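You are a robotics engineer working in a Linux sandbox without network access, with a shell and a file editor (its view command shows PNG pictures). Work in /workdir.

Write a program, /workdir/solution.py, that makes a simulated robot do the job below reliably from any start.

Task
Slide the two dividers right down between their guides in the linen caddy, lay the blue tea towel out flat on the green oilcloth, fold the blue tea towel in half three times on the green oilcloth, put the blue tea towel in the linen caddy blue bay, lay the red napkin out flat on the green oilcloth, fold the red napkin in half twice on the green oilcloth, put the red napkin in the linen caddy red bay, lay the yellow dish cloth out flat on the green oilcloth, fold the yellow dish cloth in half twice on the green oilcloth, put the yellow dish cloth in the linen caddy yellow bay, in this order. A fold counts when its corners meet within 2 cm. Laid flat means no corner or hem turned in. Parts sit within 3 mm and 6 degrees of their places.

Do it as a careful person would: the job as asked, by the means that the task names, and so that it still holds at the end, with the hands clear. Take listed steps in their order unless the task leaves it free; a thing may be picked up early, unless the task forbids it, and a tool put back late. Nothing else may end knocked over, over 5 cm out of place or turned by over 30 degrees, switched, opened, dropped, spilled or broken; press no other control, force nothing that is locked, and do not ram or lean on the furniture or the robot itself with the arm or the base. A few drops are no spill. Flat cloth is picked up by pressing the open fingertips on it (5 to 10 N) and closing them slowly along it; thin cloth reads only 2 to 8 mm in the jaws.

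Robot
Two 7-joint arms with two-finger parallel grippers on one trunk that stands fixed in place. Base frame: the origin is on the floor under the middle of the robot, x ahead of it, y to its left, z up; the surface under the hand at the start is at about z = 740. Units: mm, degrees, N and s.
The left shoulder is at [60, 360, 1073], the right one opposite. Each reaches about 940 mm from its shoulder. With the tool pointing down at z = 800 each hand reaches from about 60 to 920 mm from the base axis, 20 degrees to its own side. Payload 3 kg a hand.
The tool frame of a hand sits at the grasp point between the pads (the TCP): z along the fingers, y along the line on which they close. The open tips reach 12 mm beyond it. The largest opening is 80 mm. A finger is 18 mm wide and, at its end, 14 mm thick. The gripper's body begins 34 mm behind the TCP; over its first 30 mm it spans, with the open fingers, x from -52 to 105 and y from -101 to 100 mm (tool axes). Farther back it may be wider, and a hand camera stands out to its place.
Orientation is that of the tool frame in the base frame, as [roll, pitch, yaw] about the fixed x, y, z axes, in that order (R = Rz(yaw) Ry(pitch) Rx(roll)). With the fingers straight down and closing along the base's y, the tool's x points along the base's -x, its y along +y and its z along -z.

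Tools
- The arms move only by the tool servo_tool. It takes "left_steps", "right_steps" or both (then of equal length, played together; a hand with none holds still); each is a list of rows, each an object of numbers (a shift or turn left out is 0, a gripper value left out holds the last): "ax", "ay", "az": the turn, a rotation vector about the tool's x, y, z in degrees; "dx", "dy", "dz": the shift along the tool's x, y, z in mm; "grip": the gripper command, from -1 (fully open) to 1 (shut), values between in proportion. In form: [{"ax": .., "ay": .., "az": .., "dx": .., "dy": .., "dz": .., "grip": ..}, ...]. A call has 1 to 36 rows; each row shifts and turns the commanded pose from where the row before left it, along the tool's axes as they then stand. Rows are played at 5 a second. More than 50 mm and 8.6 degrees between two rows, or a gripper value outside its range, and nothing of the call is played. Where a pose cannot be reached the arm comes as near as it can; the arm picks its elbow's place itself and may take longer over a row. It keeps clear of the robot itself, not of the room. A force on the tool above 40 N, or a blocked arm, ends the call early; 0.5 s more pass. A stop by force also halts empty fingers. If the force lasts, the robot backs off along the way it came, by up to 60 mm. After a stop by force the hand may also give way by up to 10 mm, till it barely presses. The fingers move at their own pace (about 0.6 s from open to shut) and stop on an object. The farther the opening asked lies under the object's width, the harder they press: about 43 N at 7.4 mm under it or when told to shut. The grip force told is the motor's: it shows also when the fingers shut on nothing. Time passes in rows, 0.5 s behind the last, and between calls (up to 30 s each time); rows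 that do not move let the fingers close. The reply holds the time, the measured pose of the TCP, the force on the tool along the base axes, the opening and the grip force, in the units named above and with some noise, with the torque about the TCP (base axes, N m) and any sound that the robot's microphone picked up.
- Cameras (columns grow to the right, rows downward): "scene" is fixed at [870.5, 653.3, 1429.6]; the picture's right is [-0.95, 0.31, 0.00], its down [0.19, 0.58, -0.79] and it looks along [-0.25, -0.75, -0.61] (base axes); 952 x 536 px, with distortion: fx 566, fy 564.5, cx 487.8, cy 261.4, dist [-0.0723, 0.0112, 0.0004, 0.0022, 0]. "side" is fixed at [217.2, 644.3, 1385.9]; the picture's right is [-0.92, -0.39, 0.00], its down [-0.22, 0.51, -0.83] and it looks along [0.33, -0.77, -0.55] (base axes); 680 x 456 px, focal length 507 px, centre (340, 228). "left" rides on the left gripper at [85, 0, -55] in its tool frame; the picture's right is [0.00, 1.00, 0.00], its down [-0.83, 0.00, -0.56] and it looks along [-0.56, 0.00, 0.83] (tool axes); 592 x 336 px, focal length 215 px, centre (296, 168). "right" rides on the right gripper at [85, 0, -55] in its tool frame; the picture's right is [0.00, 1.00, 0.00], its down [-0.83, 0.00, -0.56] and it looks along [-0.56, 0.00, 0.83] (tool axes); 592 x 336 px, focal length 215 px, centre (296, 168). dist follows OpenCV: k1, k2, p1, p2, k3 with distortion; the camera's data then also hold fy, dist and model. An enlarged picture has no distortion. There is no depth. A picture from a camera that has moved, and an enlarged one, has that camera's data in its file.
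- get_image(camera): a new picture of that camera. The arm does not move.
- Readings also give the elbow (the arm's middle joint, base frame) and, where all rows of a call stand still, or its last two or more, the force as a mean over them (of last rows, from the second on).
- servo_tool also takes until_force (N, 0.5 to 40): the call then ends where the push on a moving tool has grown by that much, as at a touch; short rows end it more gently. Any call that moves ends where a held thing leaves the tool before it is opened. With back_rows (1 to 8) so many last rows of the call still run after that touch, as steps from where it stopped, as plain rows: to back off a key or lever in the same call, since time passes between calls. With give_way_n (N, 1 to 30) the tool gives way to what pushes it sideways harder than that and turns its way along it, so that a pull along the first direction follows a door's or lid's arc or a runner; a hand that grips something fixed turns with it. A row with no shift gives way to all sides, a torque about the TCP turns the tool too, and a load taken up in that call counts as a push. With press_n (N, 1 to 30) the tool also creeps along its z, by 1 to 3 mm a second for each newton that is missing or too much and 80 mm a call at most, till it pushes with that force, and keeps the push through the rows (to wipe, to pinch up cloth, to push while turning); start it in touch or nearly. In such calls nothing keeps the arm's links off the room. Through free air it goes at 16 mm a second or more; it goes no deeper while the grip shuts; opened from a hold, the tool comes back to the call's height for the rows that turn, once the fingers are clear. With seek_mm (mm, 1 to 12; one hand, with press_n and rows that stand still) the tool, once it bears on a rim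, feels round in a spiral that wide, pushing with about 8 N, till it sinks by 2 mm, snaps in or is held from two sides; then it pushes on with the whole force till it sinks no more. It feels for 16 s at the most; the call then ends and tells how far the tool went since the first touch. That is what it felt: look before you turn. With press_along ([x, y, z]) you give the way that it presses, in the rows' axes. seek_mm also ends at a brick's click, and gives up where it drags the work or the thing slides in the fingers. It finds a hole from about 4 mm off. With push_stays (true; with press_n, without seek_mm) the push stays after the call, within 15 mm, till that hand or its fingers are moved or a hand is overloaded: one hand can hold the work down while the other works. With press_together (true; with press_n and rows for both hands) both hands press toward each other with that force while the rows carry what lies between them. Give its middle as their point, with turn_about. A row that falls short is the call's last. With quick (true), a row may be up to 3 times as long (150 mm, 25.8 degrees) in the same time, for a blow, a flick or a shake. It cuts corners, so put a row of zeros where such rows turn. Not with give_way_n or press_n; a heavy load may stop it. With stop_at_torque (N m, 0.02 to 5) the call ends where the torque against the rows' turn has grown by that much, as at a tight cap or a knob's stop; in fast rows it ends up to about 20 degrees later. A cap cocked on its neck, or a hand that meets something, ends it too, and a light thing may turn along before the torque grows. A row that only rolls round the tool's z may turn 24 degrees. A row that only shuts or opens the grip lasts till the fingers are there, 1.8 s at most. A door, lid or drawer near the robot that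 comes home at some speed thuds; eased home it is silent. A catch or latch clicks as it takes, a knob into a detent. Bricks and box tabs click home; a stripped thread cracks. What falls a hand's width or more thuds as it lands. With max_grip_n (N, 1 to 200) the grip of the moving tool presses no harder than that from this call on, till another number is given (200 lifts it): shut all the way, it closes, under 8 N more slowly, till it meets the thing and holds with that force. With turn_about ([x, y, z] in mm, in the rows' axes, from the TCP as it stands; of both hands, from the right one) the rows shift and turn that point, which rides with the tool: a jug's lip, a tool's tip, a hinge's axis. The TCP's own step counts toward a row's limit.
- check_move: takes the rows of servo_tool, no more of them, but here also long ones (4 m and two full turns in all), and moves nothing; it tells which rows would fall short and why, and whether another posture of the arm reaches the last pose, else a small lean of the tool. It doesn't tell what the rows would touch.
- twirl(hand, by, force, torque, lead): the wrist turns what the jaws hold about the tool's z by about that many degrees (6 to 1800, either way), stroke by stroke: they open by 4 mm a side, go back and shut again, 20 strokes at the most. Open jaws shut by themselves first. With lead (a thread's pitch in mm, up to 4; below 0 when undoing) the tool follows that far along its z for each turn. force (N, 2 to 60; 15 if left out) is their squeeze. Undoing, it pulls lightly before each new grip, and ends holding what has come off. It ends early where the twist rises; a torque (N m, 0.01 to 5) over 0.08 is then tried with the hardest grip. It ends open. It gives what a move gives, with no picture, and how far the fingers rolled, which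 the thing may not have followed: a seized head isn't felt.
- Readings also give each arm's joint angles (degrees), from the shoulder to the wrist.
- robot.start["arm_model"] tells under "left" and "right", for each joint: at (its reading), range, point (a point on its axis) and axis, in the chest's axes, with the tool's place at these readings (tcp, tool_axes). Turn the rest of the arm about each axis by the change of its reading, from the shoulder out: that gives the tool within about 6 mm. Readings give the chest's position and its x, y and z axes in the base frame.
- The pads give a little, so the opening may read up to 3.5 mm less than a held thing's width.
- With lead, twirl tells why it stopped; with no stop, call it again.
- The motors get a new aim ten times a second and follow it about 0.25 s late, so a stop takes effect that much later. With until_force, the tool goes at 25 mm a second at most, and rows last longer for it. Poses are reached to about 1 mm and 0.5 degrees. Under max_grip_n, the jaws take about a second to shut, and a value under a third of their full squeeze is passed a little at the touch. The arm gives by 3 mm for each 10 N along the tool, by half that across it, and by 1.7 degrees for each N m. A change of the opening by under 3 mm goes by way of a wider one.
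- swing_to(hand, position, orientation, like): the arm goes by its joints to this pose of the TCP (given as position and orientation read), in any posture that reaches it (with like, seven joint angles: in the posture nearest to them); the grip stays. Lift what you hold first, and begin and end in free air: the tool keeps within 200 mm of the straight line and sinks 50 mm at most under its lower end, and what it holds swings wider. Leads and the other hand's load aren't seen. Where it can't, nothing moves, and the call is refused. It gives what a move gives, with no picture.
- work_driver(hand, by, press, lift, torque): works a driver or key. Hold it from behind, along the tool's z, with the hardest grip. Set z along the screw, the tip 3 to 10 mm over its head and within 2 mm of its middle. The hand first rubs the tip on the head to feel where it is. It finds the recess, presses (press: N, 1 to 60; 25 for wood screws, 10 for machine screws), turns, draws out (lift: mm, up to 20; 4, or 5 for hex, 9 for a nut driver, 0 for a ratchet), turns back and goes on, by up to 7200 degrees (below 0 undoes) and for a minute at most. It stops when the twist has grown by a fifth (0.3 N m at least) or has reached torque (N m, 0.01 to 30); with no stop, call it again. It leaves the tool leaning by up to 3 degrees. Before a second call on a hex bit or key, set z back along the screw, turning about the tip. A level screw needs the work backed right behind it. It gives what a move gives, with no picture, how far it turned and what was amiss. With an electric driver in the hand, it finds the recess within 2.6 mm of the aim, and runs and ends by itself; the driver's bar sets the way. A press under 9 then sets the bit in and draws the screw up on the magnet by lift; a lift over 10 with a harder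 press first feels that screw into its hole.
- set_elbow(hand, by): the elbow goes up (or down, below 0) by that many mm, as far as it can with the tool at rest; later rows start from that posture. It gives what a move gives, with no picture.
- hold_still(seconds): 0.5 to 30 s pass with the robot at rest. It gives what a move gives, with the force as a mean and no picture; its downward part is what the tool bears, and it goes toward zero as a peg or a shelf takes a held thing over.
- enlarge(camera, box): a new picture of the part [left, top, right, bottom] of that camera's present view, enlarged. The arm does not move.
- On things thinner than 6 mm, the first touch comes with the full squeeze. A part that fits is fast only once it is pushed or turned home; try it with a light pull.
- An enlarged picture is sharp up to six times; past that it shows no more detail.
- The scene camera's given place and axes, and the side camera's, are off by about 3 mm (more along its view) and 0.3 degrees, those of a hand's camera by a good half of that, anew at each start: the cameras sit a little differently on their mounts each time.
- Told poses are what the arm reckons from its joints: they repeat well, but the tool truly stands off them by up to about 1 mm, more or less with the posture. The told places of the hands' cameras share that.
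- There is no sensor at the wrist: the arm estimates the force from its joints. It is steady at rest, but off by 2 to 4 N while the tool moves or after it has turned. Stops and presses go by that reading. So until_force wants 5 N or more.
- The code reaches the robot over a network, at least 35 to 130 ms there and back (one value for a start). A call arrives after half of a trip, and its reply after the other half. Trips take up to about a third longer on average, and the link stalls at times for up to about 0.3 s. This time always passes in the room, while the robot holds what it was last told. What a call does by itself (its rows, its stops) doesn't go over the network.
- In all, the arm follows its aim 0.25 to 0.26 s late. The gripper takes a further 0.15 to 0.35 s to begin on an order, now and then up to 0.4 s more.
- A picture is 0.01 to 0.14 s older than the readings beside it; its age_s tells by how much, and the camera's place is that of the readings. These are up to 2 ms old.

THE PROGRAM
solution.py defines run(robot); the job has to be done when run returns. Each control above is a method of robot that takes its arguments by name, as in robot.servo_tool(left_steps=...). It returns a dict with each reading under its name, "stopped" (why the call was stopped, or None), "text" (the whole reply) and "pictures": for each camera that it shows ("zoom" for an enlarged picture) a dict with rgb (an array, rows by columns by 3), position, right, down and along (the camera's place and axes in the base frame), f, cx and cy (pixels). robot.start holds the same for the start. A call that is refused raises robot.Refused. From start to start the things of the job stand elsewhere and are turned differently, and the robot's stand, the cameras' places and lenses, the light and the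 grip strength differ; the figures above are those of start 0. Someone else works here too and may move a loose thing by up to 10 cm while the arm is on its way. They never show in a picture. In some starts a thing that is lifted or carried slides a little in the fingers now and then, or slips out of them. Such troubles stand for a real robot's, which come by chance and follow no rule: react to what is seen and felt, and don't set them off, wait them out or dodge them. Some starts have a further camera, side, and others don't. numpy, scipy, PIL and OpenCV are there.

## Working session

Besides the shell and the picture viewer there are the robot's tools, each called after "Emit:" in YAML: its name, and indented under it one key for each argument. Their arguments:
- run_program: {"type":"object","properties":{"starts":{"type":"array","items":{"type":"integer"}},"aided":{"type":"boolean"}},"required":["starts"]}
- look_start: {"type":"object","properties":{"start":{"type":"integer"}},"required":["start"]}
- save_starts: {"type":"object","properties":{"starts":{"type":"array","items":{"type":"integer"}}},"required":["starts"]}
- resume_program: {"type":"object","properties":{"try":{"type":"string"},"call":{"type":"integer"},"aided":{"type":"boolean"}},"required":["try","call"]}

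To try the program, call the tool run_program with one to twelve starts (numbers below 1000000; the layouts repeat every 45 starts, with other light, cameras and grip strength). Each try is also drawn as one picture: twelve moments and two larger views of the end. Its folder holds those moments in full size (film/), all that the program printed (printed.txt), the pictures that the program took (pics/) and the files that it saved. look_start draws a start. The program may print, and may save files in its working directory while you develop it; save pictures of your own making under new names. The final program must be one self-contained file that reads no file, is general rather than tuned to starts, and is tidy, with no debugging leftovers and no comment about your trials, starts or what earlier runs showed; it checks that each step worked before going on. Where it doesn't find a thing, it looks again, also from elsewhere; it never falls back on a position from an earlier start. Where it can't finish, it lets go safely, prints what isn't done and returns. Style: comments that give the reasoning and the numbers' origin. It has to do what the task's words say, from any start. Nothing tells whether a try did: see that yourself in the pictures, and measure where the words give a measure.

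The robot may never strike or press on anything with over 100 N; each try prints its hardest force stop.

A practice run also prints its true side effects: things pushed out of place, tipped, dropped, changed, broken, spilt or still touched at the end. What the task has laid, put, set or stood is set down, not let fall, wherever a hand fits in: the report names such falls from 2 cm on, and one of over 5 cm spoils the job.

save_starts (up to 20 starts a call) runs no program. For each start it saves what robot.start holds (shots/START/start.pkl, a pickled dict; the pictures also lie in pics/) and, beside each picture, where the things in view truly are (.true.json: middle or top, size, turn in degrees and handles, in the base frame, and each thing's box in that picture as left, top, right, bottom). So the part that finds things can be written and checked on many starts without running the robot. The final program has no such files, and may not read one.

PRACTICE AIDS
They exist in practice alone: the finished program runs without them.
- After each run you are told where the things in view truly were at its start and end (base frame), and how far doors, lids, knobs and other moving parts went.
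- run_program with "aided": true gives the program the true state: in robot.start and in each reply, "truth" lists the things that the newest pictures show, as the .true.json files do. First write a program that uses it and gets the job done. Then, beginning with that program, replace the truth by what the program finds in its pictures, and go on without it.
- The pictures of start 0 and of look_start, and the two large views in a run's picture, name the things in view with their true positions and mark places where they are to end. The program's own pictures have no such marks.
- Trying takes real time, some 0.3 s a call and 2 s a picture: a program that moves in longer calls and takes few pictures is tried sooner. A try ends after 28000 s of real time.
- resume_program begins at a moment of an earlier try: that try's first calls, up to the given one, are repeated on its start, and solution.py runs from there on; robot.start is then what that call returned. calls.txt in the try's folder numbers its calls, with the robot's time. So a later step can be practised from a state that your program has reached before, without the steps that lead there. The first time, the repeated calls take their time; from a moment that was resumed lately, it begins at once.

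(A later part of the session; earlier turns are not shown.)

```bash
cd /workdir; cat src/30_vision.py src/40_shape.py src/50_bench.py
```

```text
# ---------------------------------------------------------------------------------------------
# Pictures, and plans of the table made from them
# ---------------------------------------------------------------------------------------------

BLACK = np.float32([24, 22, 28])            # the cameras' raised black level, taken off before ratios


class Picture:
    """One picture with its camera; maps between pixels and the base frame."""

    def __init__(self, data, on_hand=True):
        self.rgb = data.get("rgb")
        self.position = np.asarray(data["position"], float)
        self.axes = np.array([data["right"], data["down"], data["along"]], float)
        self.focal = vec(data["f"], data.get("fy", data["f"]))
        self.centre = vec(data["cx"], data["cy"])
        self.distortion = data.get("dist")
        self.on_hand = on_hand

    def slopes(self, points):
        local = (np.asarray(points) - self.position) @ self.axes.T
        return local[..., :2] / np.maximum(local[..., 2:], 1e-3)

    def pixels(self, points):
        slopes = self.slopes(points)
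        if self.distortion is not None:
            k1, k2, p1, p2, k3 = self.distortion
            x, y = np.moveaxis(np.clip(slopes, -1.5, 1.5), -1, 0)
            r = x * x + y * y
            gain = 1 + r * (k1 + r * (k2 + r * k3))
            slopes = np.stack([x * gain + 2 * p1 * x * y + p2 * (r + 2 * x * x),
                               y * gain + 2 * p2 * x * y + p1 * (r + 2 * y * y)], -1)
        return slopes * self.focal + self.centre

    def sample(self, points):
        """The colours at a 2-D array of points, and which of them are in view."""
        spots = np.clip(self.pixels(points) - 0.5, -1e4, 1e4).astype(np.float32)
        height, width = self.rgb.shape[:2]
        seen = (spots >= 1).all(-1) & (spots <= (width - 2, height - 2)).all(-1)
        if self.on_hand:
            # The open fingers stand in the lower part of a hand's picture, on both sides.
            across, below = np.moveaxis(self.slopes(points), -1, 0)
            seen &= (below < 0.25) | (np.abs(across) < 0.33)
        colours = cv2.remap(self.rgb.astype(np.float32), spots, None, cv2.INTER_LINEAR,
                            borderMode=cv2.BORDER_REPLICATE)
        return colours, seen


def hand_camera(stance):
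    """The camera of a hand that stands so, by its given seat, without a picture."""
    right, down, along = np.array([[0, 1, 0], [-0.829, 0, -0.559], [-0.559, 0, 0.829]]) @ stance.axes.T
    return Picture(dict(position=stance.carry(CAMERA_SEAT), right=right, down=down, along=along,
                        f=215.0, cx=296.0, cy=168.0))


def viewpoint(xy, height, yaw=0.0, pitch=23.0):
    """The stance that puts a hand's camera so high over a place. At a pitch of 23 degrees the
    picture's part that is free of the fingers reaches equally far ahead and behind."""
    stance = Stance(at(xy, TABLE + height), yaw, -pitch * toward(yaw))
    return stance.moved(-stance.axes @ CAMERA_SEAT)


class Grid:
    """A raster over the table: rows run along x, columns along y."""

    def __init__(self, centre, half, cell=1.0):
        self.cell = cell
        self.origin = np.asarray(centre[:2], float) - half
        self.shape = tuple(int(round(2 * h / cell)) + 1 for h in half)
        self.xy = self.origin + cell * np.moveaxis(np.indices(self.shape), 0, -1)

    def points(self, z):
        return np.dstack([self.xy, np.full(self.shape, float(z))])

    def corners(self, z):
        return self.points(z)[[0, 0, -1, -1], [0, -1, -1, 0]]

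    def cells(self, xy):
        return (np.asarray(xy) - self.origin) / self.cell

    def read(self, raster, xy):
        index = np.moveaxis(self.cells(xy), -1, 0)
        return ndimage.map_coordinates(raster, index.reshape(2, -1), order=1, mode="nearest",
                                       output=float).reshape(index.shape[1:])

    def outline(self, mask):
        """The longest outer contour of a mask, anticlockwise seen from above."""
        contours, _ = cv2.findContours(mask.astype(np.uint8), cv2.RETR_EXTERNAL, cv2.CHAIN_APPROX_NONE)
        ring = self.origin + self.cell * max(contours, key=cv2.contourArea)[:, 0, ::-1]
        return ring if cv2.contourArea(ring.astype(np.float32), True) > 0 else ring[::-1]


def tint(colours):
    """log(red / green) and log(blue / green): these hold under shadow and exposure."""
    logs = np.log(np.maximum(colours - BLACK, 4.0))
    return logs[..., [0, 2]] - logs[..., 1:2]


def disc(radius):
    return cv2.getStructuringElement(cv2.MORPH_ELLIPSE, (2 * radius + 1, 2 * radius + 1))


def opened(mask, radius):
    return cv2.morphologyEx(mask.astype(np.uint8), cv2.MORPH_OPEN, disc(radius)) > 0


def closed(mask, radius):
    return cv2.morphologyEx(mask.astype(np.uint8), cv2.MORPH_CLOSE, disc(radius)) > 0


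def grown(mask, radius):
    return cv2.dilate(mask.astype(np.uint8), disc(radius)) > 0


def largest(mask):
    """The largest connected part of a mask, with its holes filled."""
    labels, count = ndimage.label(mask)
    if count == 0:
        return mask
    return ndimage.binary_fill_holes(labels == 1 + np.argmax(np.bincount(labels.ravel())[1:]))


# ---------------------------------------------------------------------------------------------
# What the outline of a cloth tells
# ---------------------------------------------------------------------------------------------

# ways: the directions of its two edges, away from it; runs: how far each stays straight;
# blunt: how far the outline stays behind the point where those edges would meet.
Vertex = namedtuple("Vertex", "xy angle ways runs blunt index")


def evenly(ring):
    """A closed outline, lightly smoothed, with a point at every millimetre."""
    ring = ndimage.gaussian_filter1d(ring, 1.2, axis=0, mode="wrap")
    ring = np.vstack([ring, ring[:1]])
    way = np.r_[0, np.cumsum(np.linalg.norm(np.diff(ring, axis=0), axis=1))]
    steps = np.arange(0, way[-1], 1.0)
    return np.stack([np.interp(steps, way, ring[:, 0]), np.interp(steps, way, ring[:, 1])], -1)


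def line_through(points):
    """The middle of the points and their direction, from the first toward the last."""
    middle = points.mean(0)
    way = np.linalg.svd(points - middle, full_matrices=False)[2][0]
    return middle, way * np.sign(way @ (points[-1] - points[0]) + 1e-9)


def straight_run(points):
    """How many of the points keep close to their chord; a hem waves by 2 to 3 mm."""
    for count in range(16, len(points), 4):
        chord = unit(points[count] - points[0])
        if np.abs((points[:count] - points[0]) @ left_of(chord)).max() > 2.5 + 0.012 * count:
            return count - 4
    return len(points)


def vertices_of(ring):
    """The convex corners of an anticlockwise outline."""
    ahead, behind = np.roll(ring, -16, 0) - ring, ring - np.roll(ring, 16, 0)
    turn = wrap(np.degrees(np.arctan2(*ahead.T[::-1]) - np.arctan2(*behind.T[::-1])))
    found = []
    for index in np.flatnonzero((turn > 28) & (turn == ndimage.maximum_filter1d(turn, 33, mode="wrap"))):
        lines, runs = [], []
        for sense in (1, -1):
            points = ring[(index + sense * np.arange(6, min(520, len(ring) // 2))) % len(ring)]
            run = straight_run(points)
            lines.append(line_through(points[:int(np.clip(run - 6, 12, 70))]))
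            runs.append(run + 3)
        (p, u), (q, v) = lines
        angle = math.degrees(math.acos(np.clip(u @ v, -1, 1)))
        meet = p + u * ((q - p) @ left_of(v)) / (u @ left_of(v)) if 25 < angle < 165 else ring[index]
        blunt = np.linalg.norm(ring[np.arange(index - 12, index + 13) % len(ring)] - meet, axis=1).min()
        found.append(Vertex(meet if blunt < 6 else ring[index], angle, (u, v), runs, blunt, index))
    return found


def inward(vertex):
    """The bisector, into the cloth; the first edge runs anticlockwise, with the cloth on its left."""
    return toward(heading(vertex.ways[0]) + vertex.angle / 2)


def squareness(vertex):
    """From 0 to 1: how much this looks like one of the cloth's own corners, lying free."""
    return float(np.clip(1.6 - abs(vertex.angle - 90) / 9, 0, 1) * np.clip(2.0 - vertex.blunt / 4, 0, 1)
                 * np.clip((min(vertex.runs) - 12) / 36, 0, 1))


# A place to pinch: a point of the outline, the way from it into the cloth, by how many degrees
# the jaws may close off that way, how far in the outer finger's face is set, and their opening.
Hold = namedtuple("Hold", "xy inward slack tail jaws")
TAIL = 12.0                                 # nearly all of the outer finger's tip is on the cloth
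# Two places to spread a cloth by; hem: the length of the side whose ends they are, if they are.
Pair = namedtuple("Pair", "worth holds hem")


def tip_hold(vertex):
    return Hold(vertex.xy, inward(vertex), 60, -6 if D.scoop else TAIL, 44)


def hem_hold(ring, vertex, edge, way, along=13.0):
    """Across an edge that leaves a vertex by `way`; a whole finger's width lies on the cloth."""
    point = ring[np.linalg.norm(ring - vertex.xy - way * along, axis=1).argmin()]
    return Hold(point, left_of(way) * (1, -1)[edge], 20, TAIL, 44)


def pairs_of(ring, vertices, cloth, last_holds):
    """The pairs worth trying. Hung from two neighbouring corners, a cloth falls open. Hung from a
    corner and any other point, it lies folded once, along a line through that corner, and one of
    that corner's hems then shows in full in the outline, with a right angle at its other end.
    So the best bet is a straight edge as long as a side that ends in a right angle. The edge
    between the last holds is a fold, and what trailed farthest behind them is a corner."""
    behind = {v.index: 0.0 for v in vertices}
    if len(last_holds) == 2:
        depths = [abs((v.xy - last_holds[0]) @ left_of(unit(last_holds[1] - last_holds[0]))) for v in vertices]
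        behind = {v.index: depth / max(max(depths), 100.0) for v, depth in zip(vertices, depths)}
    pairs = []
    for u, v in itertools.permutations(vertices, 2):
        length, way = dist(u.xy, v.xy), unit(v.xy - u.xy)
        if length < 170:
            continue
        stretch = ring[np.arange(u.index + 30, u.index + max((v.index - u.index) % len(ring) - 30, 31)) % len(ring)]
        straight = np.clip(2.0 - np.abs((stretch - u.xy) @ left_of(way)).max() / (8 + 0.03 * length), 0, 1)
        side = cloth.width if length < 1.05 * cloth.width else cloth.length
        square = sorted([squareness(u) * (u.ways[0] @ way > 0.95), squareness(v) * (v.ways[1] @ way < -0.95)])
        trailing = max(behind[u.index], behind[v.index])
        stale = len(last_holds) == 2 and trailing < 0.3
        if straight > 0 and length < 1.05 * side and not stale:
            whole = length > 0.84 * side
            sure = min(1.0, 0.2 + 0.55 * square[1] + 0.15 * square[0] + 0.4 * trailing ** 2) * straight
            gain = (1.0 if whole else 0.85 * length / side) * (1.0 if side == cloth.length else 0.8)
            holds = [hem_hold(ring, end, edge, sense * way) if end.angle > 72 and whole else tip_hold(end)
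                     for edge, (end, sense) in enumerate(((u, 1), (v, -1)))]
            pairs.append(Pair(0.3 + 0.7 * sure * gain, holds, side if whole else None))
        if u.index < v.index:
            # Held by opposite corners, a square lies doubled with no corner free to take.
            doubles = cloth.length == cloth.width and length > 1.25 * cloth.width
            worth = 0.2 + 0.08 * (squareness(u) + squareness(v)) + 0.2 * length / cloth.length + 0.1 * trailing
            pairs.append(Pair(worth - 0.2 * doubles - 0.3 * stale, [tip_hold(u), tip_hold(v)], None))
    for u, v in itertools.permutations(vertices, 2):
        for edge in (0, 1):
            if squareness(u) > 0.4 and u.runs[edge] > 85 and dist(u.xy, v.xy) > 1.15 * cloth.width:
                pairs.append(Pair(0.48 + 0.05 * squareness(v), [hem_hold(ring, u, edge, u.ways[edge], 70), tip_hold(v)], None))
    return pairs


class Frame:
    """The four straight sides that an outline would have without its dents. Corner k lies
    between the sides k - 1 and k; side 0 is the far one, then come left, near and right."""

    def __init__(self, ring):
        centre, size, angle = cv2.minAreaRect(ring.astype(np.float32))
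        self.ring = ring
        self.normals, self.offsets = [], []
        for side in range(4):
            normal = toward(wrap(angle, 0, 90) + 90 * side)
            depth, along = ((ring - centre) @ np.array([normal, left_of(normal)]).T).T
            chosen = (depth > 0.5 * depth.max()) & (np.abs(along) < 0.8 * along.max())
            slope, offset = 0.0, depth.max()
            for slack in (12, 6, 3, 3):
                if chosen.sum() > 12:
                    slope, offset = np.polyfit(along[chosen], depth[chosen], 1)
                chosen &= depth > offset + slope * along - slack
            self.normals.append(unit(normal - slope * left_of(normal)))
            self.offsets.append(self.normals[-1] @ (centre + offset * normal))
        self.corners = np.array([np.linalg.solve([self.normals[k - 1], self.normals[k]],
                                                 [self.offsets[k - 1], self.offsets[k]]) for k in range(4)])
        self.centre = self.corners.mean(0)
        self.lengths = np.linalg.norm(np.roll(self.corners, -1, 0) - self.corners, axis=1)

    def missing(self, points):
        """How far the outline stays inside these points of the frame."""
        contour = self.ring.astype(np.float32)
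        return np.array([max(0.0, -cv2.pointPolygonTest(contour, tuple(map(float, p)), True)) for p in points])

    def along(self, side, shares):
        first, second = self.corners[side], self.corners[(side + 1) % 4]
        return first + np.outer(shares, second - first)

    def dent(self, side):
        """The deepest dent in a side, away from its corners, and where it is."""
        points = self.along(side, np.linspace(0.15, 0.85, 15))
        depths = self.missing(points)
        return depths.max(), points[depths.argmax()]

    @property
    def skew(self):
        return abs(dist(*self.corners[::2]) - dist(*self.corners[1::2]))


# ---------------------------------------------------------------------------------------------
# The table: where the oilcloth and the cloths are, and where the hands may go
# ---------------------------------------------------------------------------------------------

# Sizes as the cloths measure in a picture when they lie flat.
Cloth = namedtuple("Cloth", "name colour length width folds")
CLOTHS = (Cloth("blue tea towel", "blue", 414.0, 294.0, 3),
          Cloth("red napkin", "red", 291.0, 291.0, 2),
          Cloth("yellow dish cloth", "yellow", 255.0, 255.0, 2))


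def green(tints):
    """Only the oilcloth has less red and less blue than green, in any light."""
    return (tints[..., 0] < -0.08) & (tints[..., 1] < -0.05)


def dyed(tints, on_green):
    """Which cloth each cell shows, by its tint against the oilcloth's. Wood reads about
    (0.42, 0), so on the bare table red and yellow have to stand out further."""
    red, blue = np.moveaxis(tints, -1, 0)
    return {"blue": (blue > 0.18) & (red < 0.36),
            "red": (red > np.where(on_green, 0.45, 0.7)) & (blue > -0.05),
            "yellow": (red > 0.2) & (red < 0.62) & (blue < np.where(on_green, 0.05, -0.15))}


class Sight:
    """One cloth as it lies: its outline, and how far each place is from the other things."""

    def __init__(self, grid, mask, blocked):
        self.grid, self.mask = grid, mask
        self.area = float(mask.sum()) * grid.cell ** 2
        self.ring = evenly(grid.outline(mask))
        self.vertices = vertices_of(self.ring)
        self.clearance = ndimage.distance_transform_edt(~blocked) * grid.cell

    def room(self, points):
        return self.grid.read(self.clearance, np.atleast_2d(points)).min()


class Bench:
    CRUISE = TOUCH + 100.0                  # the hand's underside clears everything on the table
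    HIGH_EDGE = TABLE + 58.0                # the dividers stand 52 mm over the table

    def __init__(self, robot):
        self.arms = Arms(robot)
        self.middle = self.half = None      # of the oilcloth
        self.table_edge = None              # the x at which the table begins
        self.caddy_edge = None              # the y at which the caddy begins
        self.stand = None                   # the middle of the dividers' stand
        self.white = {}                     # the oilcloth's tint in each hand's camera

    def zoom(self, hand, points):
        """An enlarged picture, from a hand's camera, of the part that holds these points."""
        pixels = hand_camera(self.arms.stance(hand)).pixels(points)
        box = np.r_[np.clip(pixels.min(0), 0, (560, 316)), np.clip(pixels.max(0), (32, 20), (592, 336))]
        reply = self.arms.call("enlarge", camera=hand, box=[int(edge) for edge in box])
        return Picture(reply["pictures"]["zoom"])

    def find_oilcloth(self):
        """Looks from high over the middle of the arms' reach, then again from over what it found."""
        guesses = [vec(520, 0), vec(520, -180), vec(660, 0), vec(400, 0), vec(520, 180)]
        for _ in range(8):
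            guess = guesses.pop(0)
            self.arms.move({hand: eased_reach(hand, viewpoint(guess + (0, SIDE[hand] * 190), 490))
                            for hand in HANDS}, gap=80)
            grid = Grid(guess, (330, 460), 1.5)
            tints, mask = {}, np.zeros(grid.shape, bool)
            for hand in HANDS:
                colours, seen = self.zoom(hand, grid.corners(TABLE)).sample(grid.points(TABLE))
                tints[hand] = tint(cv2.GaussianBlur(colours, (0, 0), 1.0))
                tints[hand][~seen] = 0.0
                mask |= green(tints[hand])
            mask = opened(mask, 3)
            if mask.sum() * grid.cell ** 2 > 4e4:
                low, high = np.percentile(grid.xy[mask & largest(mask)], (0.5, 99.5), axis=0)
                middle, half = (low + high) / 2, (high - low) / 2 + 1.5
                if abs(middle[0] - guess[0]) < 25 and abs(middle[1] - guess[1]) < 120:
                    self.middle, self.half = middle, half
                    self.white = {hand: np.median(t[mask & green(t)], axis=0) for hand, t in tints.items()}
                    return
                guesses.insert(0, middle)
            if not guesses:
                break
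        raise Trouble("the oilcloth was not found")

    def lookout(self, hand):
        """Where a hand waits, with all of the oilcloth in its camera's view."""
        return eased_reach(hand, viewpoint(self.middle + (0, SIDE[hand] * 190), 450))

    def aside(self, hand):
        """Where a hand leaves the whole oilcloth to the other; the right one has a wall beside it."""
        return viewpoint(self.middle + (-30, 380 if hand == "left" else -320), 480)

    def withdraw(self):
        """Both hands rise, open and go to their lookouts; if they hinder each other, they part first."""
        for attempt in range(4):
            now = self.arms.stances()
            apart = unit(now["left"].xy - now["right"].xy) * 25.0 * attempt
            legs = [{hand: eased_reach(hand, stance.moved(SIDE[hand] * apart).level(max(stance.spot[2], self.CRUISE)))
                     for hand, stance in now.items()}]
            goal = {hand: self.lookout(hand) for hand in HANDS}
            if attempt:
                legs += [{hand: goal[hand]} for hand in (HANDS if attempt % 2 else HANDS[::-1])]
            if all(dist(now[hand].spot, goal[hand].spot) < 5 and self.arms.gap(hand) > 75 for hand in HANDS):
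                break
            try:
                tracks = self.arms.route([(leg, 550.0) for leg in legs + [goal]])
                low = [any(track[row].spot[2] < self.CRUISE - 1 for track in tracks.values())
                       for row in range(len(tracks["left"]))]
                self.arms.follow(tracks, np.where(low, max(map(self.arms.gap, HANDS)), 80).clip(0, 80))
                break
            except Trouble as trouble:
                say('WITHDRAW', trouble)                                                    #DBG
                if attempt == 3:
                    raise trouble
        for hand in HANDS:
            self.arms.raise_elbow(hand)

    def see(self, cloth, hands=HANDS, centre=None, height=TABLE + 2.0):
        """The cloth as these hands' cameras see it from where they are, or None. What stands up
        from the table is seen displaced, each camera its own way; only what all see is kept."""
        grid = Grid(self.middle if centre is None else centre, (250, 290))
        offset = grid.xy - self.middle
        on_green = (np.abs(offset) < self.half - 3).all(-1)
        # The table ends 15 mm before the oilcloth; the stand's corners lie 67 mm from its middle.
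        barred = (grid.xy[..., 1] < self.caddy_edge) | (offset[..., 0] < -self.half[0] - 22)
        near_stand = np.linalg.norm(grid.xy - self.stand, axis=-1) < 67
        mine, others = ~barred, np.zeros(grid.shape, bool)
        plans = []                                                                          #DBG
        for hand in hands:
            colours, seen = self.zoom(hand, grid.corners(TABLE)).sample(grid.points(height))
            plans.append(colours.clip(0, 255).astype(np.uint8))                             #DBG
            masks = dyed(tint(cv2.GaussianBlur(colours, (0, 0), 0.8)) - self.white[hand], on_green & ~near_stand)
            mine &= closed(opened(masks.pop(cloth.colour) & seen & ~barred, 1), 2)
            for mask in masks.values():
                others |= opened(mask & seen, 3)
        mine = largest(mine)
        if mine.sum() < 0.06 * cloth.length * cloth.width:
            return None
        sight = Sight(grid, mine, barred | near_stand | (others & ~grown(mine, 6)))
        dbg_sight(self, cloth, sight, plans)                                                #DBG
        return sight

    def look(self, cloth):
        self.withdraw()
        return self.see(cloth)

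    def floor_under(self, points):
        """How low the body of a hand may come at these points."""
        over_caddy = (points[:, 1] < self.caddy_edge + 8) & (points[:, 0] > self.table_edge + 20)
        return np.where(over_caddy, self.HIGH_EDGE, TABLE + 18)

    def fits(self, hand, stance):
        """In reach, with the hand's body clear of the table and of the caddy."""
        rim = stance.carry(HAND_RIM)
        return reaches(hand, stance) and (rim[:, 2] > self.floor_under(rim)).all()
```

```bash
cd /workdir; cat dev/dbg.py; echo -----; cat dev/e17.py; echo -----; cat dev/e18.py; echo ----; cat dev/an34.py dev/an25.py dev/looks.py dev/fake.py; echo; cat /tmp/x.py
```

```text
import os, re, time, json, pickle, traceback
np.set_printoptions(precision=1,suppress=True,linewidth=200)
class D:
    truth=None; t0=time.time(); k=0; t=0; n=0; log=None; opt={}; last=None; frame=None
    start=int((re.findall(r'start(\d+)',os.getcwd()) or [0])[-1]); rng=np.random.default_rng([start,int((re.findall(r'runs/(\d+)',os.getcwd()) or [0])[-1])])
def say(*a):
    if D.log is None: D.log=open('log.txt','w',buffering=1)
    print(f'[{D.n} t={D.t:.0f} r={time.time()-D.t0:.0f}]',*a,file=D.log)
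def rec(kind,**k):
    with open('rec.jsonl','a') as f: f.write(json.dumps(dict(kind=kind,call=D.n,t=D.t,pic=D.k,**k),default=lambda x:np.asarray(x).tolist())+'\n')
def opt(key,*values):
    D.opt[key]=values[D.rng.integers(len(values))]; return D.opt[key]
def dbg_call(arms,tool,reply):
    D.n+=1; D.t=reply.get('time_s',D.t)
    if 'truth' in reply: D.truth=reply['truth']
    s=reply.get('stopped')
    if s and 'as much as' not in s: say('STOP',tool,re.sub(r'stopped in |; the comm.*|\(the readings.*','',s)[:110],*[np.round(reply.get(h+k)).astype(int).tolist() for h in HANDS for k in ('_position','_joint angles')])
    if tool=='servo_tool':
        for k,v in reply.items():
            if 'short' in k or 'sound' in k or 'heard' in k: say('NOTE',k,str(v)[:160])
def thing(name):
    t=[t for t in D.truth or [] if t['name']==name]; return t[0] if t else None
def own(name):
    t=thing(name); return np.zeros((0,3)) if t is None else np.array(t['own_corners'])
def tell(name):
    t=thing(name)
    return '' if t is None else f"own {[[int(x) for x in c] for c in t['own_corners']]} open {t['lies_open']} top {t['top_z']}".replace(', ',',')
def snap(tag,rgb):
    D.k+=1; cv2.imwrite(f'v{D.k:03d}_{tag}.jpg',np.ascontiguousarray(rgb[:,:,::-1]),[cv2.IMWRITE_JPEG_QUALITY,90])
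def dbg_sight(bench,cloth,sight,plans):
    D.last=(bench,cloth,sight,plans,thing(cloth.name)); D.frame=None; share=sight.area/cloth.length/cloth.width
    say('look',D.k+1,f'{share:.2f}',tell(cloth.name)); rec('look',name=cloth.colour,share=share,truth=thing(cloth.name),opt=D.opt); D.opt={}
def dbg_frame(frame,flaws):
    D.frame=frame; rec('frame',lengths=frame.lengths,corners=frame.corners,missing=frame.missing(frame.corners),dents=[frame.dent(k)[0] for k in range(4)],skew=frame.skew,flaws=len(flaws))
def dbg_draw(grasps,text,strokes=()):
    bench,cloth,s,plans,truth=D.last; g=s.grid; im=plans[0].copy(); px=lambda q:tuple(int(x) for x in g.cells(q[:2])[::-1]); D.opt['act']=text
    cv2.polylines(im,[np.int32([px(q) for q in s.ring])],True,(255,255,0),1)
    if D.frame is not None: cv2.polylines(im,[np.int32([px(q) for q in D.frame.corners])],True,(255,255,255),1)
    else:
        for v in s.vertices: cv2.putText(im,f'{v.angle:.0f}',px(v.xy-inward(v)*16+vec(5,-10)),0,0.6,(255,255,255) if squareness(v)<0.5 else (0,255,0),1+(squareness(v)>0.5))
    for c in truth['own_corners'] if truth else []: cv2.circle(im,px(c),5,(0,255,255) if c[2]<747 else (255,128,0),-1)
    for h,p in grasps.items():
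        p=getattr(p,'stance',p); d=left_of(toward(p.yaw)); cv2.line(im,px(p.xy-d*20),px(p.xy+d*20),(255,0,255) if h=='left' else (255,0,0),4)
    for f in strokes: cv2.arrowedLine(im,px(f[-2]),px(f[-1]),(0,255,0),2)
    cv2.putText(im,f'{s.area/cloth.length/cloth.width:.2f} {text}',(150,26),0,0.9,(255,255,255),2); snap('look',im)
    pickle.dump(dict(plans=[cv2.imencode('.jpg',p,[1,95])[1] for p in plans],ring=s.ring,origin=g.origin,truth=truth,O=bench.middle,name=cloth.name),open(f'look{D.k:03d}.pkl','wb'))
def closeup(b,sight,tag):
    lo,hi=sight.ring.min(0)-15,sight.ring.max(0)+15
    for h in HANDS: snap(tag,b.zoom(h,[[x,y,745] for x in (lo[0],hi[0]) for y in (lo[1],hi[1])]).rgb)
def tipshot(b,hands):
    for h in hands: snap('t',b.arms.call('enlarge',camera=h,box=[146,120,446,290])['pictures']['zoom']['rgb'])
def errs(c): return [round(x) for x in sorted(dist(c[i,:2],c[j,:2]) for i,j in itertools.combinations(range(4),2))] if len(c) else []
def sideshot(b,hand,hanging):
    p=b.arms.stance(hand).spot; snap('s',b.zoom(OTHER[hand],[p+(x,y,z) for x in (-70,70) for y in (-70,70) for z in (0,-hanging-30)]).rgb)
def dbg_fold(b,cloth,sight,F,layers,o,before,a0):
    G=Frame(sight.ring); D.frame=G; closeup(b,sight,'f'); c=own(cloth.name)
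    rec('fold',name=cloth.colour,layers=layers,opt=o,before=before,after=c,errs=errs(c),l0=F.lengths,l1=G.lengths,c0=F.corners,c1=G.corners,ratio=sight.area/a0,missing=G.missing(G.corners),top=thing(cloth.name)['top_z'])
    say('fold',layers,errs(c),round(sight.area/a0,2))
def dbg_stow(b,cloth,bay,before):
    o=dict(D.opt); b.arms.move({'right':eased_reach('right',viewpoint(bay,260,0,20))},gap=80)
    snap('b',b.zoom('right',[[bay[0]+x,bay[1]+y,750] for x in (-110,110) for y in (-110,110)]).rgb); c=own(cloth.name)
    rec('stow',name=cloth.colour,opt=o,before=before,after=c,errs0=errs(before),errs=errs(c),bay=bay,truth=thing(cloth.name)); say('stow',errs(before),errs(c))
-----
def stash(b,sp,cloth):
    a=b.arms; b.withdraw(); s=b.see(cloth)
    if s is None: return
    c=s.grid.xy[s.mask].mean(0); a.move({'left':b.aside('left')}); s=Stance(at(c,760)); g={'right':Grasp(s,80,0,0)}; sp.approach(g,80); sp.close(g,80,8)
    q=b.bays[cloth.colour][0]; E=lambda z:{'right':eased_reach('right',Stance(at(q,z)))}; a.move({'right':s.level(1080)},E(1080),E(850)); a.grip(['right'],[80])
def main(robot):
    b=Bench(robot); a=b.arms; sp=Spreader(b); fo=Folder(b); D.truth=robot.start.get('truth'); D.scene=robot.get_image(camera='scene')['pictures']['scene']; b.find_oilcloth(); b.caddy_edge=b.middle[1]-252; b.table_edge=b.middle[0]-215
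    a.call('get_image',camera='scene'); b.stand=np.mean([t['centre'][:2] for t in D.truth if t['name']=='divider'],0); say('oil',b.middle,b.half,b.white)
    C=b.middle+(83,-355); b.bays={'blue':(C+(-178,0),142),'yellow':(C+(-18,0),158),'red':(C+(160,0),178)}
    D.scoop=D.start%2; D.jaws=(44,56)[D.start//2%2]
    for cloth in CLOTHS[FIRST:]:
        t0=D.t
        try:
            if D.t>TMAX: break
            sight=sp.lay_flat(cloth,11); rec('flat',name=cloth.colour,dt=D.t-t0)
            fo.stow(cloth,fo.fold(cloth,sight))
        except Trouble as e:
            say('GIVEUP',e); rec('giveup',name=cloth.colour,why=str(e),opt=D.opt)
            try: sp.let_go(); stash(b,sp,cloth)
            except Trouble as e: say('STASH',e); sp.let_go()
    b.withdraw()
FIRST=0; TMAX=800
def run(robot):
    try: main(robot)
    except Exception: say(traceback.format_exc())
-----
def main(robot):
    b=Bench(robot); a=b.arms; sp=Spreader(b); fo=Folder(b); D.truth=robot.start.get('truth'); b.middle=vec(*O); b.half=vec(200,235); b.caddy_edge=b.middle[1]-252; b.stand=b.middle+(300,-60); b.table_edge=b.middle[0]-215
    b.white={'left':vec(-0.22,-0.22),'right':vec(-0.27,-0.2)}
    C=b.middle+(83,-355); b.bays={'blue':(C+(-178,0),142),'yellow':(C+(-18,0),158),'red':(C+(160,0),178)}; D.scoop=0; D.jaws=44
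    body(b,a,sp,fo)
def run(robot):
    try: main(robot)
    except Exception: say(traceback.format_exc())
O=(571,-90)
def one(b,fo,cloth,count,way,alone=False,turn=0,insets=(11,19)):
    s=b.look(cloth); F=Frame(s.ring); D.frame=F; before=own(cloth.name)
    fo.halve(cloth,F,count,[np.argmax(np.dot(F.normals,way))],(0,0) if alone else insets,alone,turn); o=dict(D.opt); t=b.look(cloth); dbg_fold(b,cloth,t,F,2**count,o,before,s.area); return t
----
import json,sys,glob,re,numpy as np
for d in sorted(glob.glob(f'runs/{sys.argv[1]}_start*'),key=lambda d:int(d.split('start')[1])):
    out={}
    for l in open(d+'/rec.jsonl'):
        r=json.loads(l); n=r.get('name'); o=r.get('opt',{})
        if r['kind']=='look' and not any(x[0]=='F' for x in out.get(n,[])[-9:] if x.startswith('FLAT')) :
            a=o.get('act','').rstrip('0123456789.')[:1]+('+' if o.get('way',0)>0 else '-' if o.get('way',0)<0 else '')+('!' if 'trouble' in o else '')
            out.setdefault(n,[]).append(f"{a}{r['share']*100:.0f}")
        if r['kind']=='flat': out[n].append(f"FLAT{r['dt']:.0f}s")
        if r['kind']=='fold': out[n].append(f"|M{r['layers']}:{r['errs'][1] if r['layers']==1 else r['errs'][-1]}")
        if r['kind']=='stow': out[n].append(f"|S:{r['errs'][-1]}")
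        if r['kind']=='giveup': out.setdefault(n,[]).append('|X '+r['why'].replace('the ','')[-26:])
    for n,v in out.items(): print(d.split('start')[1],n[0],' '.join(v))
import json,sys,glob,numpy as np
I=lambda x:str(np.round(x).astype(int).tolist()).replace(' ','')
for f in sorted(glob.glob(f'runs/{sys.argv[1]}_start*/rec.jsonl')):
  for l in open(f):
    r=json.loads(l); o=r.get('opt',{})
    if r['kind'] in('fold','stow') and (len(sys.argv)<3 or str(r.get('layers','s')) in sys.argv[2]):
        print(r['kind'],r['call'],r['errs'],{k:v for k,v in o.items() if k not in('shut','up','laid','brink','turned','span','top','act')},I(o['span'][1:]) if 'span' in o else '')
        print('  before',I(r['before']))
        for k in ('shut','up','brink','laid','turned'):
            if k in o: print('  ',k,I(o[k]))
        print('  after',I(r['after']), I(r.get('l1',0)))
#!/usr/bin/env python3
"""looks.py run width tag starts... : one row per start"""
import sys,glob,cv2,numpy as np
run,w,tag=sys.argv[1],int(sys.argv[2]),sys.argv[3]; rows=[]; cols=int(2000//w)
for s in sys.argv[4:]:
    s,_,rng=s.partition(':'); fs=sorted(glob.glob(f'runs/{run}_start{s}/v*_{tag}.jpg'))
    if rng: a,b=map(int,rng.split('-')); fs=[f for f in fs if a<=int(f.split('/v')[-1][:3])<=b]
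    ims=[]
    for f in fs:
        im=cv2.imread(f); im=cv2.resize(im,(w,int(im.shape[0]*w/im.shape[1])),interpolation=cv2.INTER_AREA); cv2.putText(im,s+':'+f.split('/v')[-1][:3].lstrip('0'),(2,12),0,0.4,(0,255,255)); ims.append(im)
    for i in range(0,len(ims),cols):
        r=ims[i:i+cols]; H=max(x.shape[0] for x in r); rows.append(np.hstack([np.pad(x,((0,H-x.shape[0]),(0,0),(0,0))) for x in r]))
W=max(r.shape[1] for r in rows); cv2.imwrite('view/a.png',np.vstack([np.pad(r,((0,0),(0,W-r.shape[1]),(0,0))) for r in rows]))
"""Smoke test of solution.py against a fake robot that moves as told and draws stored plans on the table."""
import sys,os,pickle,json,glob,numpy as np,cv2,shutil
from scipy.spatial.transform import Rotation as Ro
sys.path.insert(0,'/workdir'); d=f'/tmp/fk_start{sys.argv[1]}'; shutil.rmtree(d,ignore_errors=True); os.makedirs(d); os.chdir(d)
import solution as S
class Robot:
    class Refused(Exception): pass
    def __init__(s,n,looks):
        s.start=pickle.load(open(f'/workdir/shots/{n}/start.pkl','rb')); s.st={k:v for k,v in s.start.items() if k!='pictures'}
        s.truth=sum([json.load(open(f))['things'] for f in glob.glob(f'/workdir/shots/{n}/pics/*.true.json')],[]); s.start['truth']=s.truth; s.looks=looks; s.k=0
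        o=[t for t in s.truth if t['name']=='green oilcloth'][0]; s.O=np.array(o.get('centre',o.get('top'))[:2]); s.a=S.Arms(s); s.a.state=s.st
    def reply(s):
        s.st['time_s']+=2; return dict(s.st,stopped=None,truth=s.truth,text='')
    def servo_tool(s,**k):
        for h in ('left','right'):
            for r in k.get(h+'_steps',[]):
                R=Ro.from_euler('xyz',s.st[h+'_orientation'],degrees=True); d=np.array([r.get('dx',0),r.get('dy',0),r['dz']]); t=np.array([r.get('ax',0),r.get('ay',0),r.get('az',0)])
                m=3 if k.get('quick') else 1; assert np.linalg.norm(d)<=50*m and np.linalg.norm(t)<=8.6*m,(d,t); assert not(k.get('quick') and k.get('press_n'))
                s.st[h+'_position']=list(s.st[h+'_position']+R.apply(d)); s.st[h+'_orientation']=list((R*Ro.from_rotvec(t,degrees=True)).as_euler('xyz',degrees=True))
                s.st[h+'_joint angles']=[0]*6+[S.roll_of(h,s.a.stance(h))]
                if 'grip' in r:
                    assert -1<=r['grip']<=1; g=max(2,40*(1-r['grip'])); s.k+=h=='left' and g>75>s.st[h+'_finger_gap']; s.st[h+'_finger_gap']=g
        return s.reply()
    def swing_to(s,**k): return s.reply()
    def hold_still(s,**k): return s.reply()
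    def get_image(s,camera): return dict(pictures={camera:s.start['pictures'][camera]},truth=s.truth)
    def enlarge(s,camera,box):
        d=pickle.load(open(s.looks[s.k%len(s.looks)],'rb')); plan=cv2.imdecode(d['plans'][-(camera=='right')],1); c=S.hand_camera(s.a.stance(camera))
        z=min(592/(box[2]-box[0]),336/(box[3]-box[1])); f=215*z; cx=296+(296-(box[0]+box[2])/2)*z; cy=168+(168-(box[1]+box[3])/2)*z
        v,u=np.indices((336,592))+0.5; r=np.stack([(u-cx)/f,(v-cy)/f,u*0+1],-1)@c.axes; p=c.position+r*((741-c.position[2])/r[...,2:])
        m=(p[...,1::-1]-(d['origin']-d['O']+s.O)[::-1]).astype(np.float32); rgb=cv2.remap(plan,m,None,1,borderValue=(130,105,90))
        return dict(pictures={'zoom':dict(rgb=rgb,position=c.position,right=c.axes[0],down=c.axes[1],along=c.axes[2],f=f,cx=cx,cy=cy)},truth=s.truth)
n=int(sys.argv[1]); S.run(Robot(n,sorted(glob.glob(f'/workdir/runs/{sys.argv[3]}/look*.pkl'))[1:]))
print(''.join(l[:170].rstrip()+'\n' for l in open('log.txt').readlines()[-int(sys.argv[2]):]))

O=(471,-90)
def body(b,a,sp,fo):
    b.white={'left':vec(-0.4,-0.3),'right':vec(-0.2,-0.3)}; D.scoop=1
    try: sp.lay_flat(CLOTHS[0],2)
    except Trouble as e: say(e)
```

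```bash
cd /workdir; cut -c1-190 runs/042_start9/log.txt | head -70; cat dev/x_div.py
```

```text
[2 t=0 r=76] look 1 0.54 own [[335,-299,741],[564,-4,750],[362,182,747],[499,-110,744]] open 0.55 top 768.0
[4 t=41 r=81]   step {'left': 5.0, 'right': 5.0} ['z2.8 f[0.6 2.  3.8]', 'z3.9 f[ 1.4 -1.1  9.1]']
[5 t=42 r=83]   step {'left': np.float64(1.8599999999999999), 'right': 0.0} ['z2.5 f[-1.1  2.3  9.8]', 'z3.9 f[ 0.9 -1.3 10.3]']
[5 t=42 r=83] bear 2 ['z2.5 f9.8', 'z3.9 f10.3']
[6 t=45 r=90]   jaws ['z2.5 f[-0.7  0.6  9.3]', 'z4.1 f[-1.7  1.  12.3]']
[6 t=45 r=90] pinch 44 ['l z2.5 g2.9', 'r z4.1 g2.9']
[9 t=50 r=103] taut [2.9, 2.9] 409
[13 t=58 r=123]   step {'left': 5.0, 'right': 5.0} ['z6.7 f[-1.9 -1.7  0.5]', 'z6.8 f[1.4 0.6 0. ]']
[14 t=59 r=126]   step {'left': 5.0, 'right': 5.0} ['z2.3 f[-1.2 -2.   3.3]', 'z3.5 f[0.  2.  6.7]']
[15 t=60 r=129]   step {'left': np.float64(2.61), 'right': np.float64(1.5899999999999999)} ['z2.3 f[-0.6 -2.8  2.2]', 'z3.3 f[-0.5  0.4 13.6]']
[16 t=61 r=132] STOP servo_tool row 2 (left hand): the force on the tool passed its limit at 40 N  [367, 105, 754] [34, 22, 3, 153, -13, 5, -42] [365, -299, 756] [6, 16, -2, 160, -67, 12, -1
[16 t=61 r=132]   step {'left': 5.0, 'right': 0.0} ['z1.9 f[-2.5  0.8 12.1]', 'z4.0 f[-0.1  1.3  0.6]']
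[17 t=62 r=136] STOP servo_tool row 2 (right hand): the force on the tool passed its limit at 40 N  [366, 104, 754] [34, 22, 3, 153, -13, 5, -41] [365, -299, 757] [6, 16, -2, 160, -68, 12, -
[17 t=62 r=136]   step {'left': 0.0, 'right': 5.0} ['z2.1 f[-1.1 -1.8  0.9]', 'z4.8 f[ 2.1  0.4 -1.4]']
[18 t=63 r=140] STOP servo_tool row 2 (right hand): the force on the tool passed its limit at 40 N  [367, 104, 754] [34, 22, 3, 153, -13, 6, -41] [365, -298, 756] [6, 16, -2, 160, -69, 11, -
[18 t=63 r=140]   step {'left': 5.0, 'right': 5.0} ['z2.1 f[-1.2 -1.6  0.5]', 'z4.4 f[0.1 0.9 0.4]']
[19 t=65 r=144] STOP servo_tool row 2 (right hand): the force on the tool passed its limit at 40 N  [368, 103, 754] [34, 22, 3, 152, -13, 6, -41] [365, -298, 756] [7, 17, -3, 159, -70, 11, -
[19 t=65 r=144]   step {'left': 5.0, 'right': 5.0} ['z2.4 f[-1.1 -1.8  1.1]', 'z4.5 f[2.  0.2 0.8]']
[20 t=66 r=148] STOP servo_tool row 2 (right hand): the force on the tool passed its limit at 40 N  [368, 102, 754] [34, 22, 3, 152, -13, 5, -41] [367, -298, 755] [7, 17, -3, 159, -72, 10, -
[20 t=66 r=148]   step {'left': 5.0, 'right': 5.0} ['z2.4 f[-1.4 -1.1  1.1]', 'z2.7 f[-6.3 -4.2 37.3]']
[20 t=66 r=148] bear 7 ['z2.4 f1.1', 'z2.7 f37.3']
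[21 t=68 r=155]   jaws ['z1.9 f[-0.7 -2.2  5.3]', 'z3.2 f[1.7 0.6 5.3]']
[25 t=72 r=162] look 2 0.62 own [[373,-334,746],[580,9,750],[345,175,741],[517,-130,748]] open 0.63 top 756.0
[27 t=77 r=168]   step {'left': 5.0, 'right': 5.0} ['z2.1 f[-1.  -1.7  3.3]', 'z3.9 f[-1.  -0.3  5.7]']
[28 t=78 r=170]   step {'left': np.float64(2.01), 'right': np.float64(1.2899999999999998)} ['z2.0 f[-1.  -1.9  6.4]', 'z3.8 f[-0.8 -2.2  9.3]']
[29 t=79 r=172]   step {'left': np.float64(1.0799999999999998), 'right': 0.0} ['z1.9 f[-2.8 -1.1  7.8]', 'z3.8 f[ 2.1 -1.1  9.9]']
[29 t=79 r=172] bear 3 ['z1.9 f7.8', 'z3.8 f9.9']
[30 t=82 r=179]   jaws ['z2.1 f[-0.8 -4.5  9.1]', 'z3.8 f[5.2 0.5 7.2]']
[30 t=82 r=179] pinch 44 ['l z2.1 g3.1', 'r z3.8 g2.7']
[33 t=88 r=196] taut [2.9, 2.7] 408
[37 t=95 r=218]   step {'left': 5.0, 'right': np.float64(2.82)} ['z7.6 f[ 0.  -0.7 -0.7]', 'z10.0 f[-1.   2.8  4. ]']
[38 t=96 r=221]   step {'left': 5.0, 'right': np.float64(2.4)} ['z2.5 f[ 0.4 -1.1  0. ]', 'z6.9 f[-0.1  3.9  1.9]']
[39 t=97 r=223]   step {'left': 5.0, 'right': 5.0} ['z1.8 f[-1.7  0.2 10.3]', 'z2.8 f[-1.5  3.4  5.5]']
[40 t=98 r=225]   step {'left': 0.0, 'right': np.float64(1.95)} ['z1.8 f[-0.8 -0.2  9.8]', 'z2.7 f[-3.6  2.9 10.2]']
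[40 t=98 r=225] bear 4 ['z1.8 f9.8', 'z2.7 f10.2']
[41 t=99 r=228] STOP servo_tool row 3 (right hand): the force on the tool passed its limit at 40 N  [573, 103, 754] [22, 36, 4, 119, -6, 24, -59] [571, -299, 755] [7, 31, 0, 129, -30, 25, -7
[41 t=99 r=228]   jaws ['z2.4 f[-0.7  1.6  0.4]', 'z3.4 f[ 0.8 -1.5  2.9]']
[41 t=99 r=228] TROUBLE stopped in row 3 (right hand): the force on the tool passed its limit at 40 N (the readings are from after the stop); the commanded pose is now the measured one
[42 t=101 r=231] the blue tea towel could not be laid flat
def dividers_aided(s):
    a=s.a; R='right'; a.move({'left':s.park['left']},gap=80); C=s.O+vec(83,-355); slots=[C+vec(66,0),C+vec(-102,0)]
    def divs():
        a.move({R:Pose(at(s.O+vec(70,-80),1090),downward(10,5))},gap=80,speed=600); s.zoom(R,[at(s.O+vec(x,y),760) for x in (130,420) for y in (-260,140)],'stand')
        ds=sorted([t for t in D.truth if t['name']=='divider' and t['centre'][1]>C[1]+90],key=lambda t:dist(t['centre'][:2],SHOULDER[R][:2])); rec('divs',ds=ds); return ds
    def grasp_pose(t,z=782):
        c=vec(*t['centre'][:2]); yaw=wrap(t['yaw'],100,180)
        for lean in range(0,36,2):
            for sg in (1,-1):
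                p=Pose(at(c,z),downward(yaw,0,sg*lean))
                if reaches(R,p,2) and reaches(R,shifted(p,UP*45),2): return p,lean
    def take(t):
        p,lean=grasp_pose(t); up=shifted(p,UP*130)
        while not reaches(R,up,2): up=shifted(up,vec(-5,0,0))
        a.move({R:up},gap=80,speed=600); c=vec(*t['centre']); d=at(toward(t['yaw']),0); s.zoom(R,[c+d*k*110+UP*z for k in (-1,1) for z in (-23,23)],'div'); rec('near',t=t)
        a.move({R:shifted(p,UP*40)},gap=30); a.move({R:p},speed=80); return p,lean
    for yaw,z in ((0,1050),(90,930),(-80,930)):
        a.move({R:Pose(at(C+vec(-60 if yaw==0 else -18,0),z),downward(yaw))},gap=80,speed=600); s.zoom(R,[at(C+vec(x,y),746) for x in ((-260,260) if yaw==0 else (-125,90)) for y in (-100,100)],'caddy')
    near,far=divs(); pull=0; n=toward(wrap(near['yaw']+90,180,180))
    while not reaches(R,Pose(at(vec(*far['centre'][:2])+n*pull,825),downward(wrap(far['yaw'],100,180))),2): pull+=4
    say('pull',pull)
    if pull:
        p,lean=take(near); g=14+lean*0.5; a.grip([R],[g]); a.move({R:shifted(p,at(n*(pull+6),0))},speed=60); a.move({R:shifted(a.pose(R),UP*50)},gap=30); say('lean',lean)
    for k,slot in enumerate(slots):
        ds=divs(); t=ds[-1]; p,lean=take(t); say('divider',t['centre'],t['yaw'],lean)
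        a.grip([R],[0]); say('gap',a.gap(R),a.state['right_ft_force'])
        if k==1 and pull:
            back=pull
            while not reaches(R,shifted(p,at(-n*back,45)),2): back-=3
            p=shifted(p,at(-n*back,0)); a.move({R:p},speed=60); say('back',back)
        a.move({R:shifted(p,UP*45)},speed=80); say('out',a.state['right_ft_force'])
        off=vec(s.pick('ox',0,1,-1,2,-2),s.pick('oy',0,1,-1,2,-2)); goal=Pose(at(slot+off,782),downward(90)); high=Pose(at(p.p-vec(25,0,0),900),p.R)
        a.move({R:high},{R:shifted(goal,UP*110)},{R:shifted(goal,UP*48)},speed=300)
        stop=a.play({R:[shifted(goal,UP*z) for z in range(44,-5,-4)]},until_force=9); z1=a.pose(R).p[2]; say('down',off,a.pose(R).p,a.state['right_ft_force'],a.state['right_moment'])
        if z1>786:
            r=a.call('servo_tool',right_steps=[{'dz':0.0}]*3,press_n=12,seek_mm=4); say('seek',r['text'][:260].split('time_s')[0],a.pose(R).p)
        z2=a.pose(R).p[2]; a.grip([R],[30]); a.move({R:shifted(a.pose(R),UP*130)}); s.zoom(R,[at(slot+vec(x,y),z) for x in (-40,40) for y in (-100,100) for z in (746,792)],'in')
        t=min([t for t in D.truth if t['name']=='divider'],key=lambda t:dist(t['centre'][:2],slot)); rec('insert',off=off,z1=z1,z2=z2,t=t,slot=slot,caddy=thing('linen caddy'),lean=lean,pull=pull)
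    a.move({R:s.park[R]})
```

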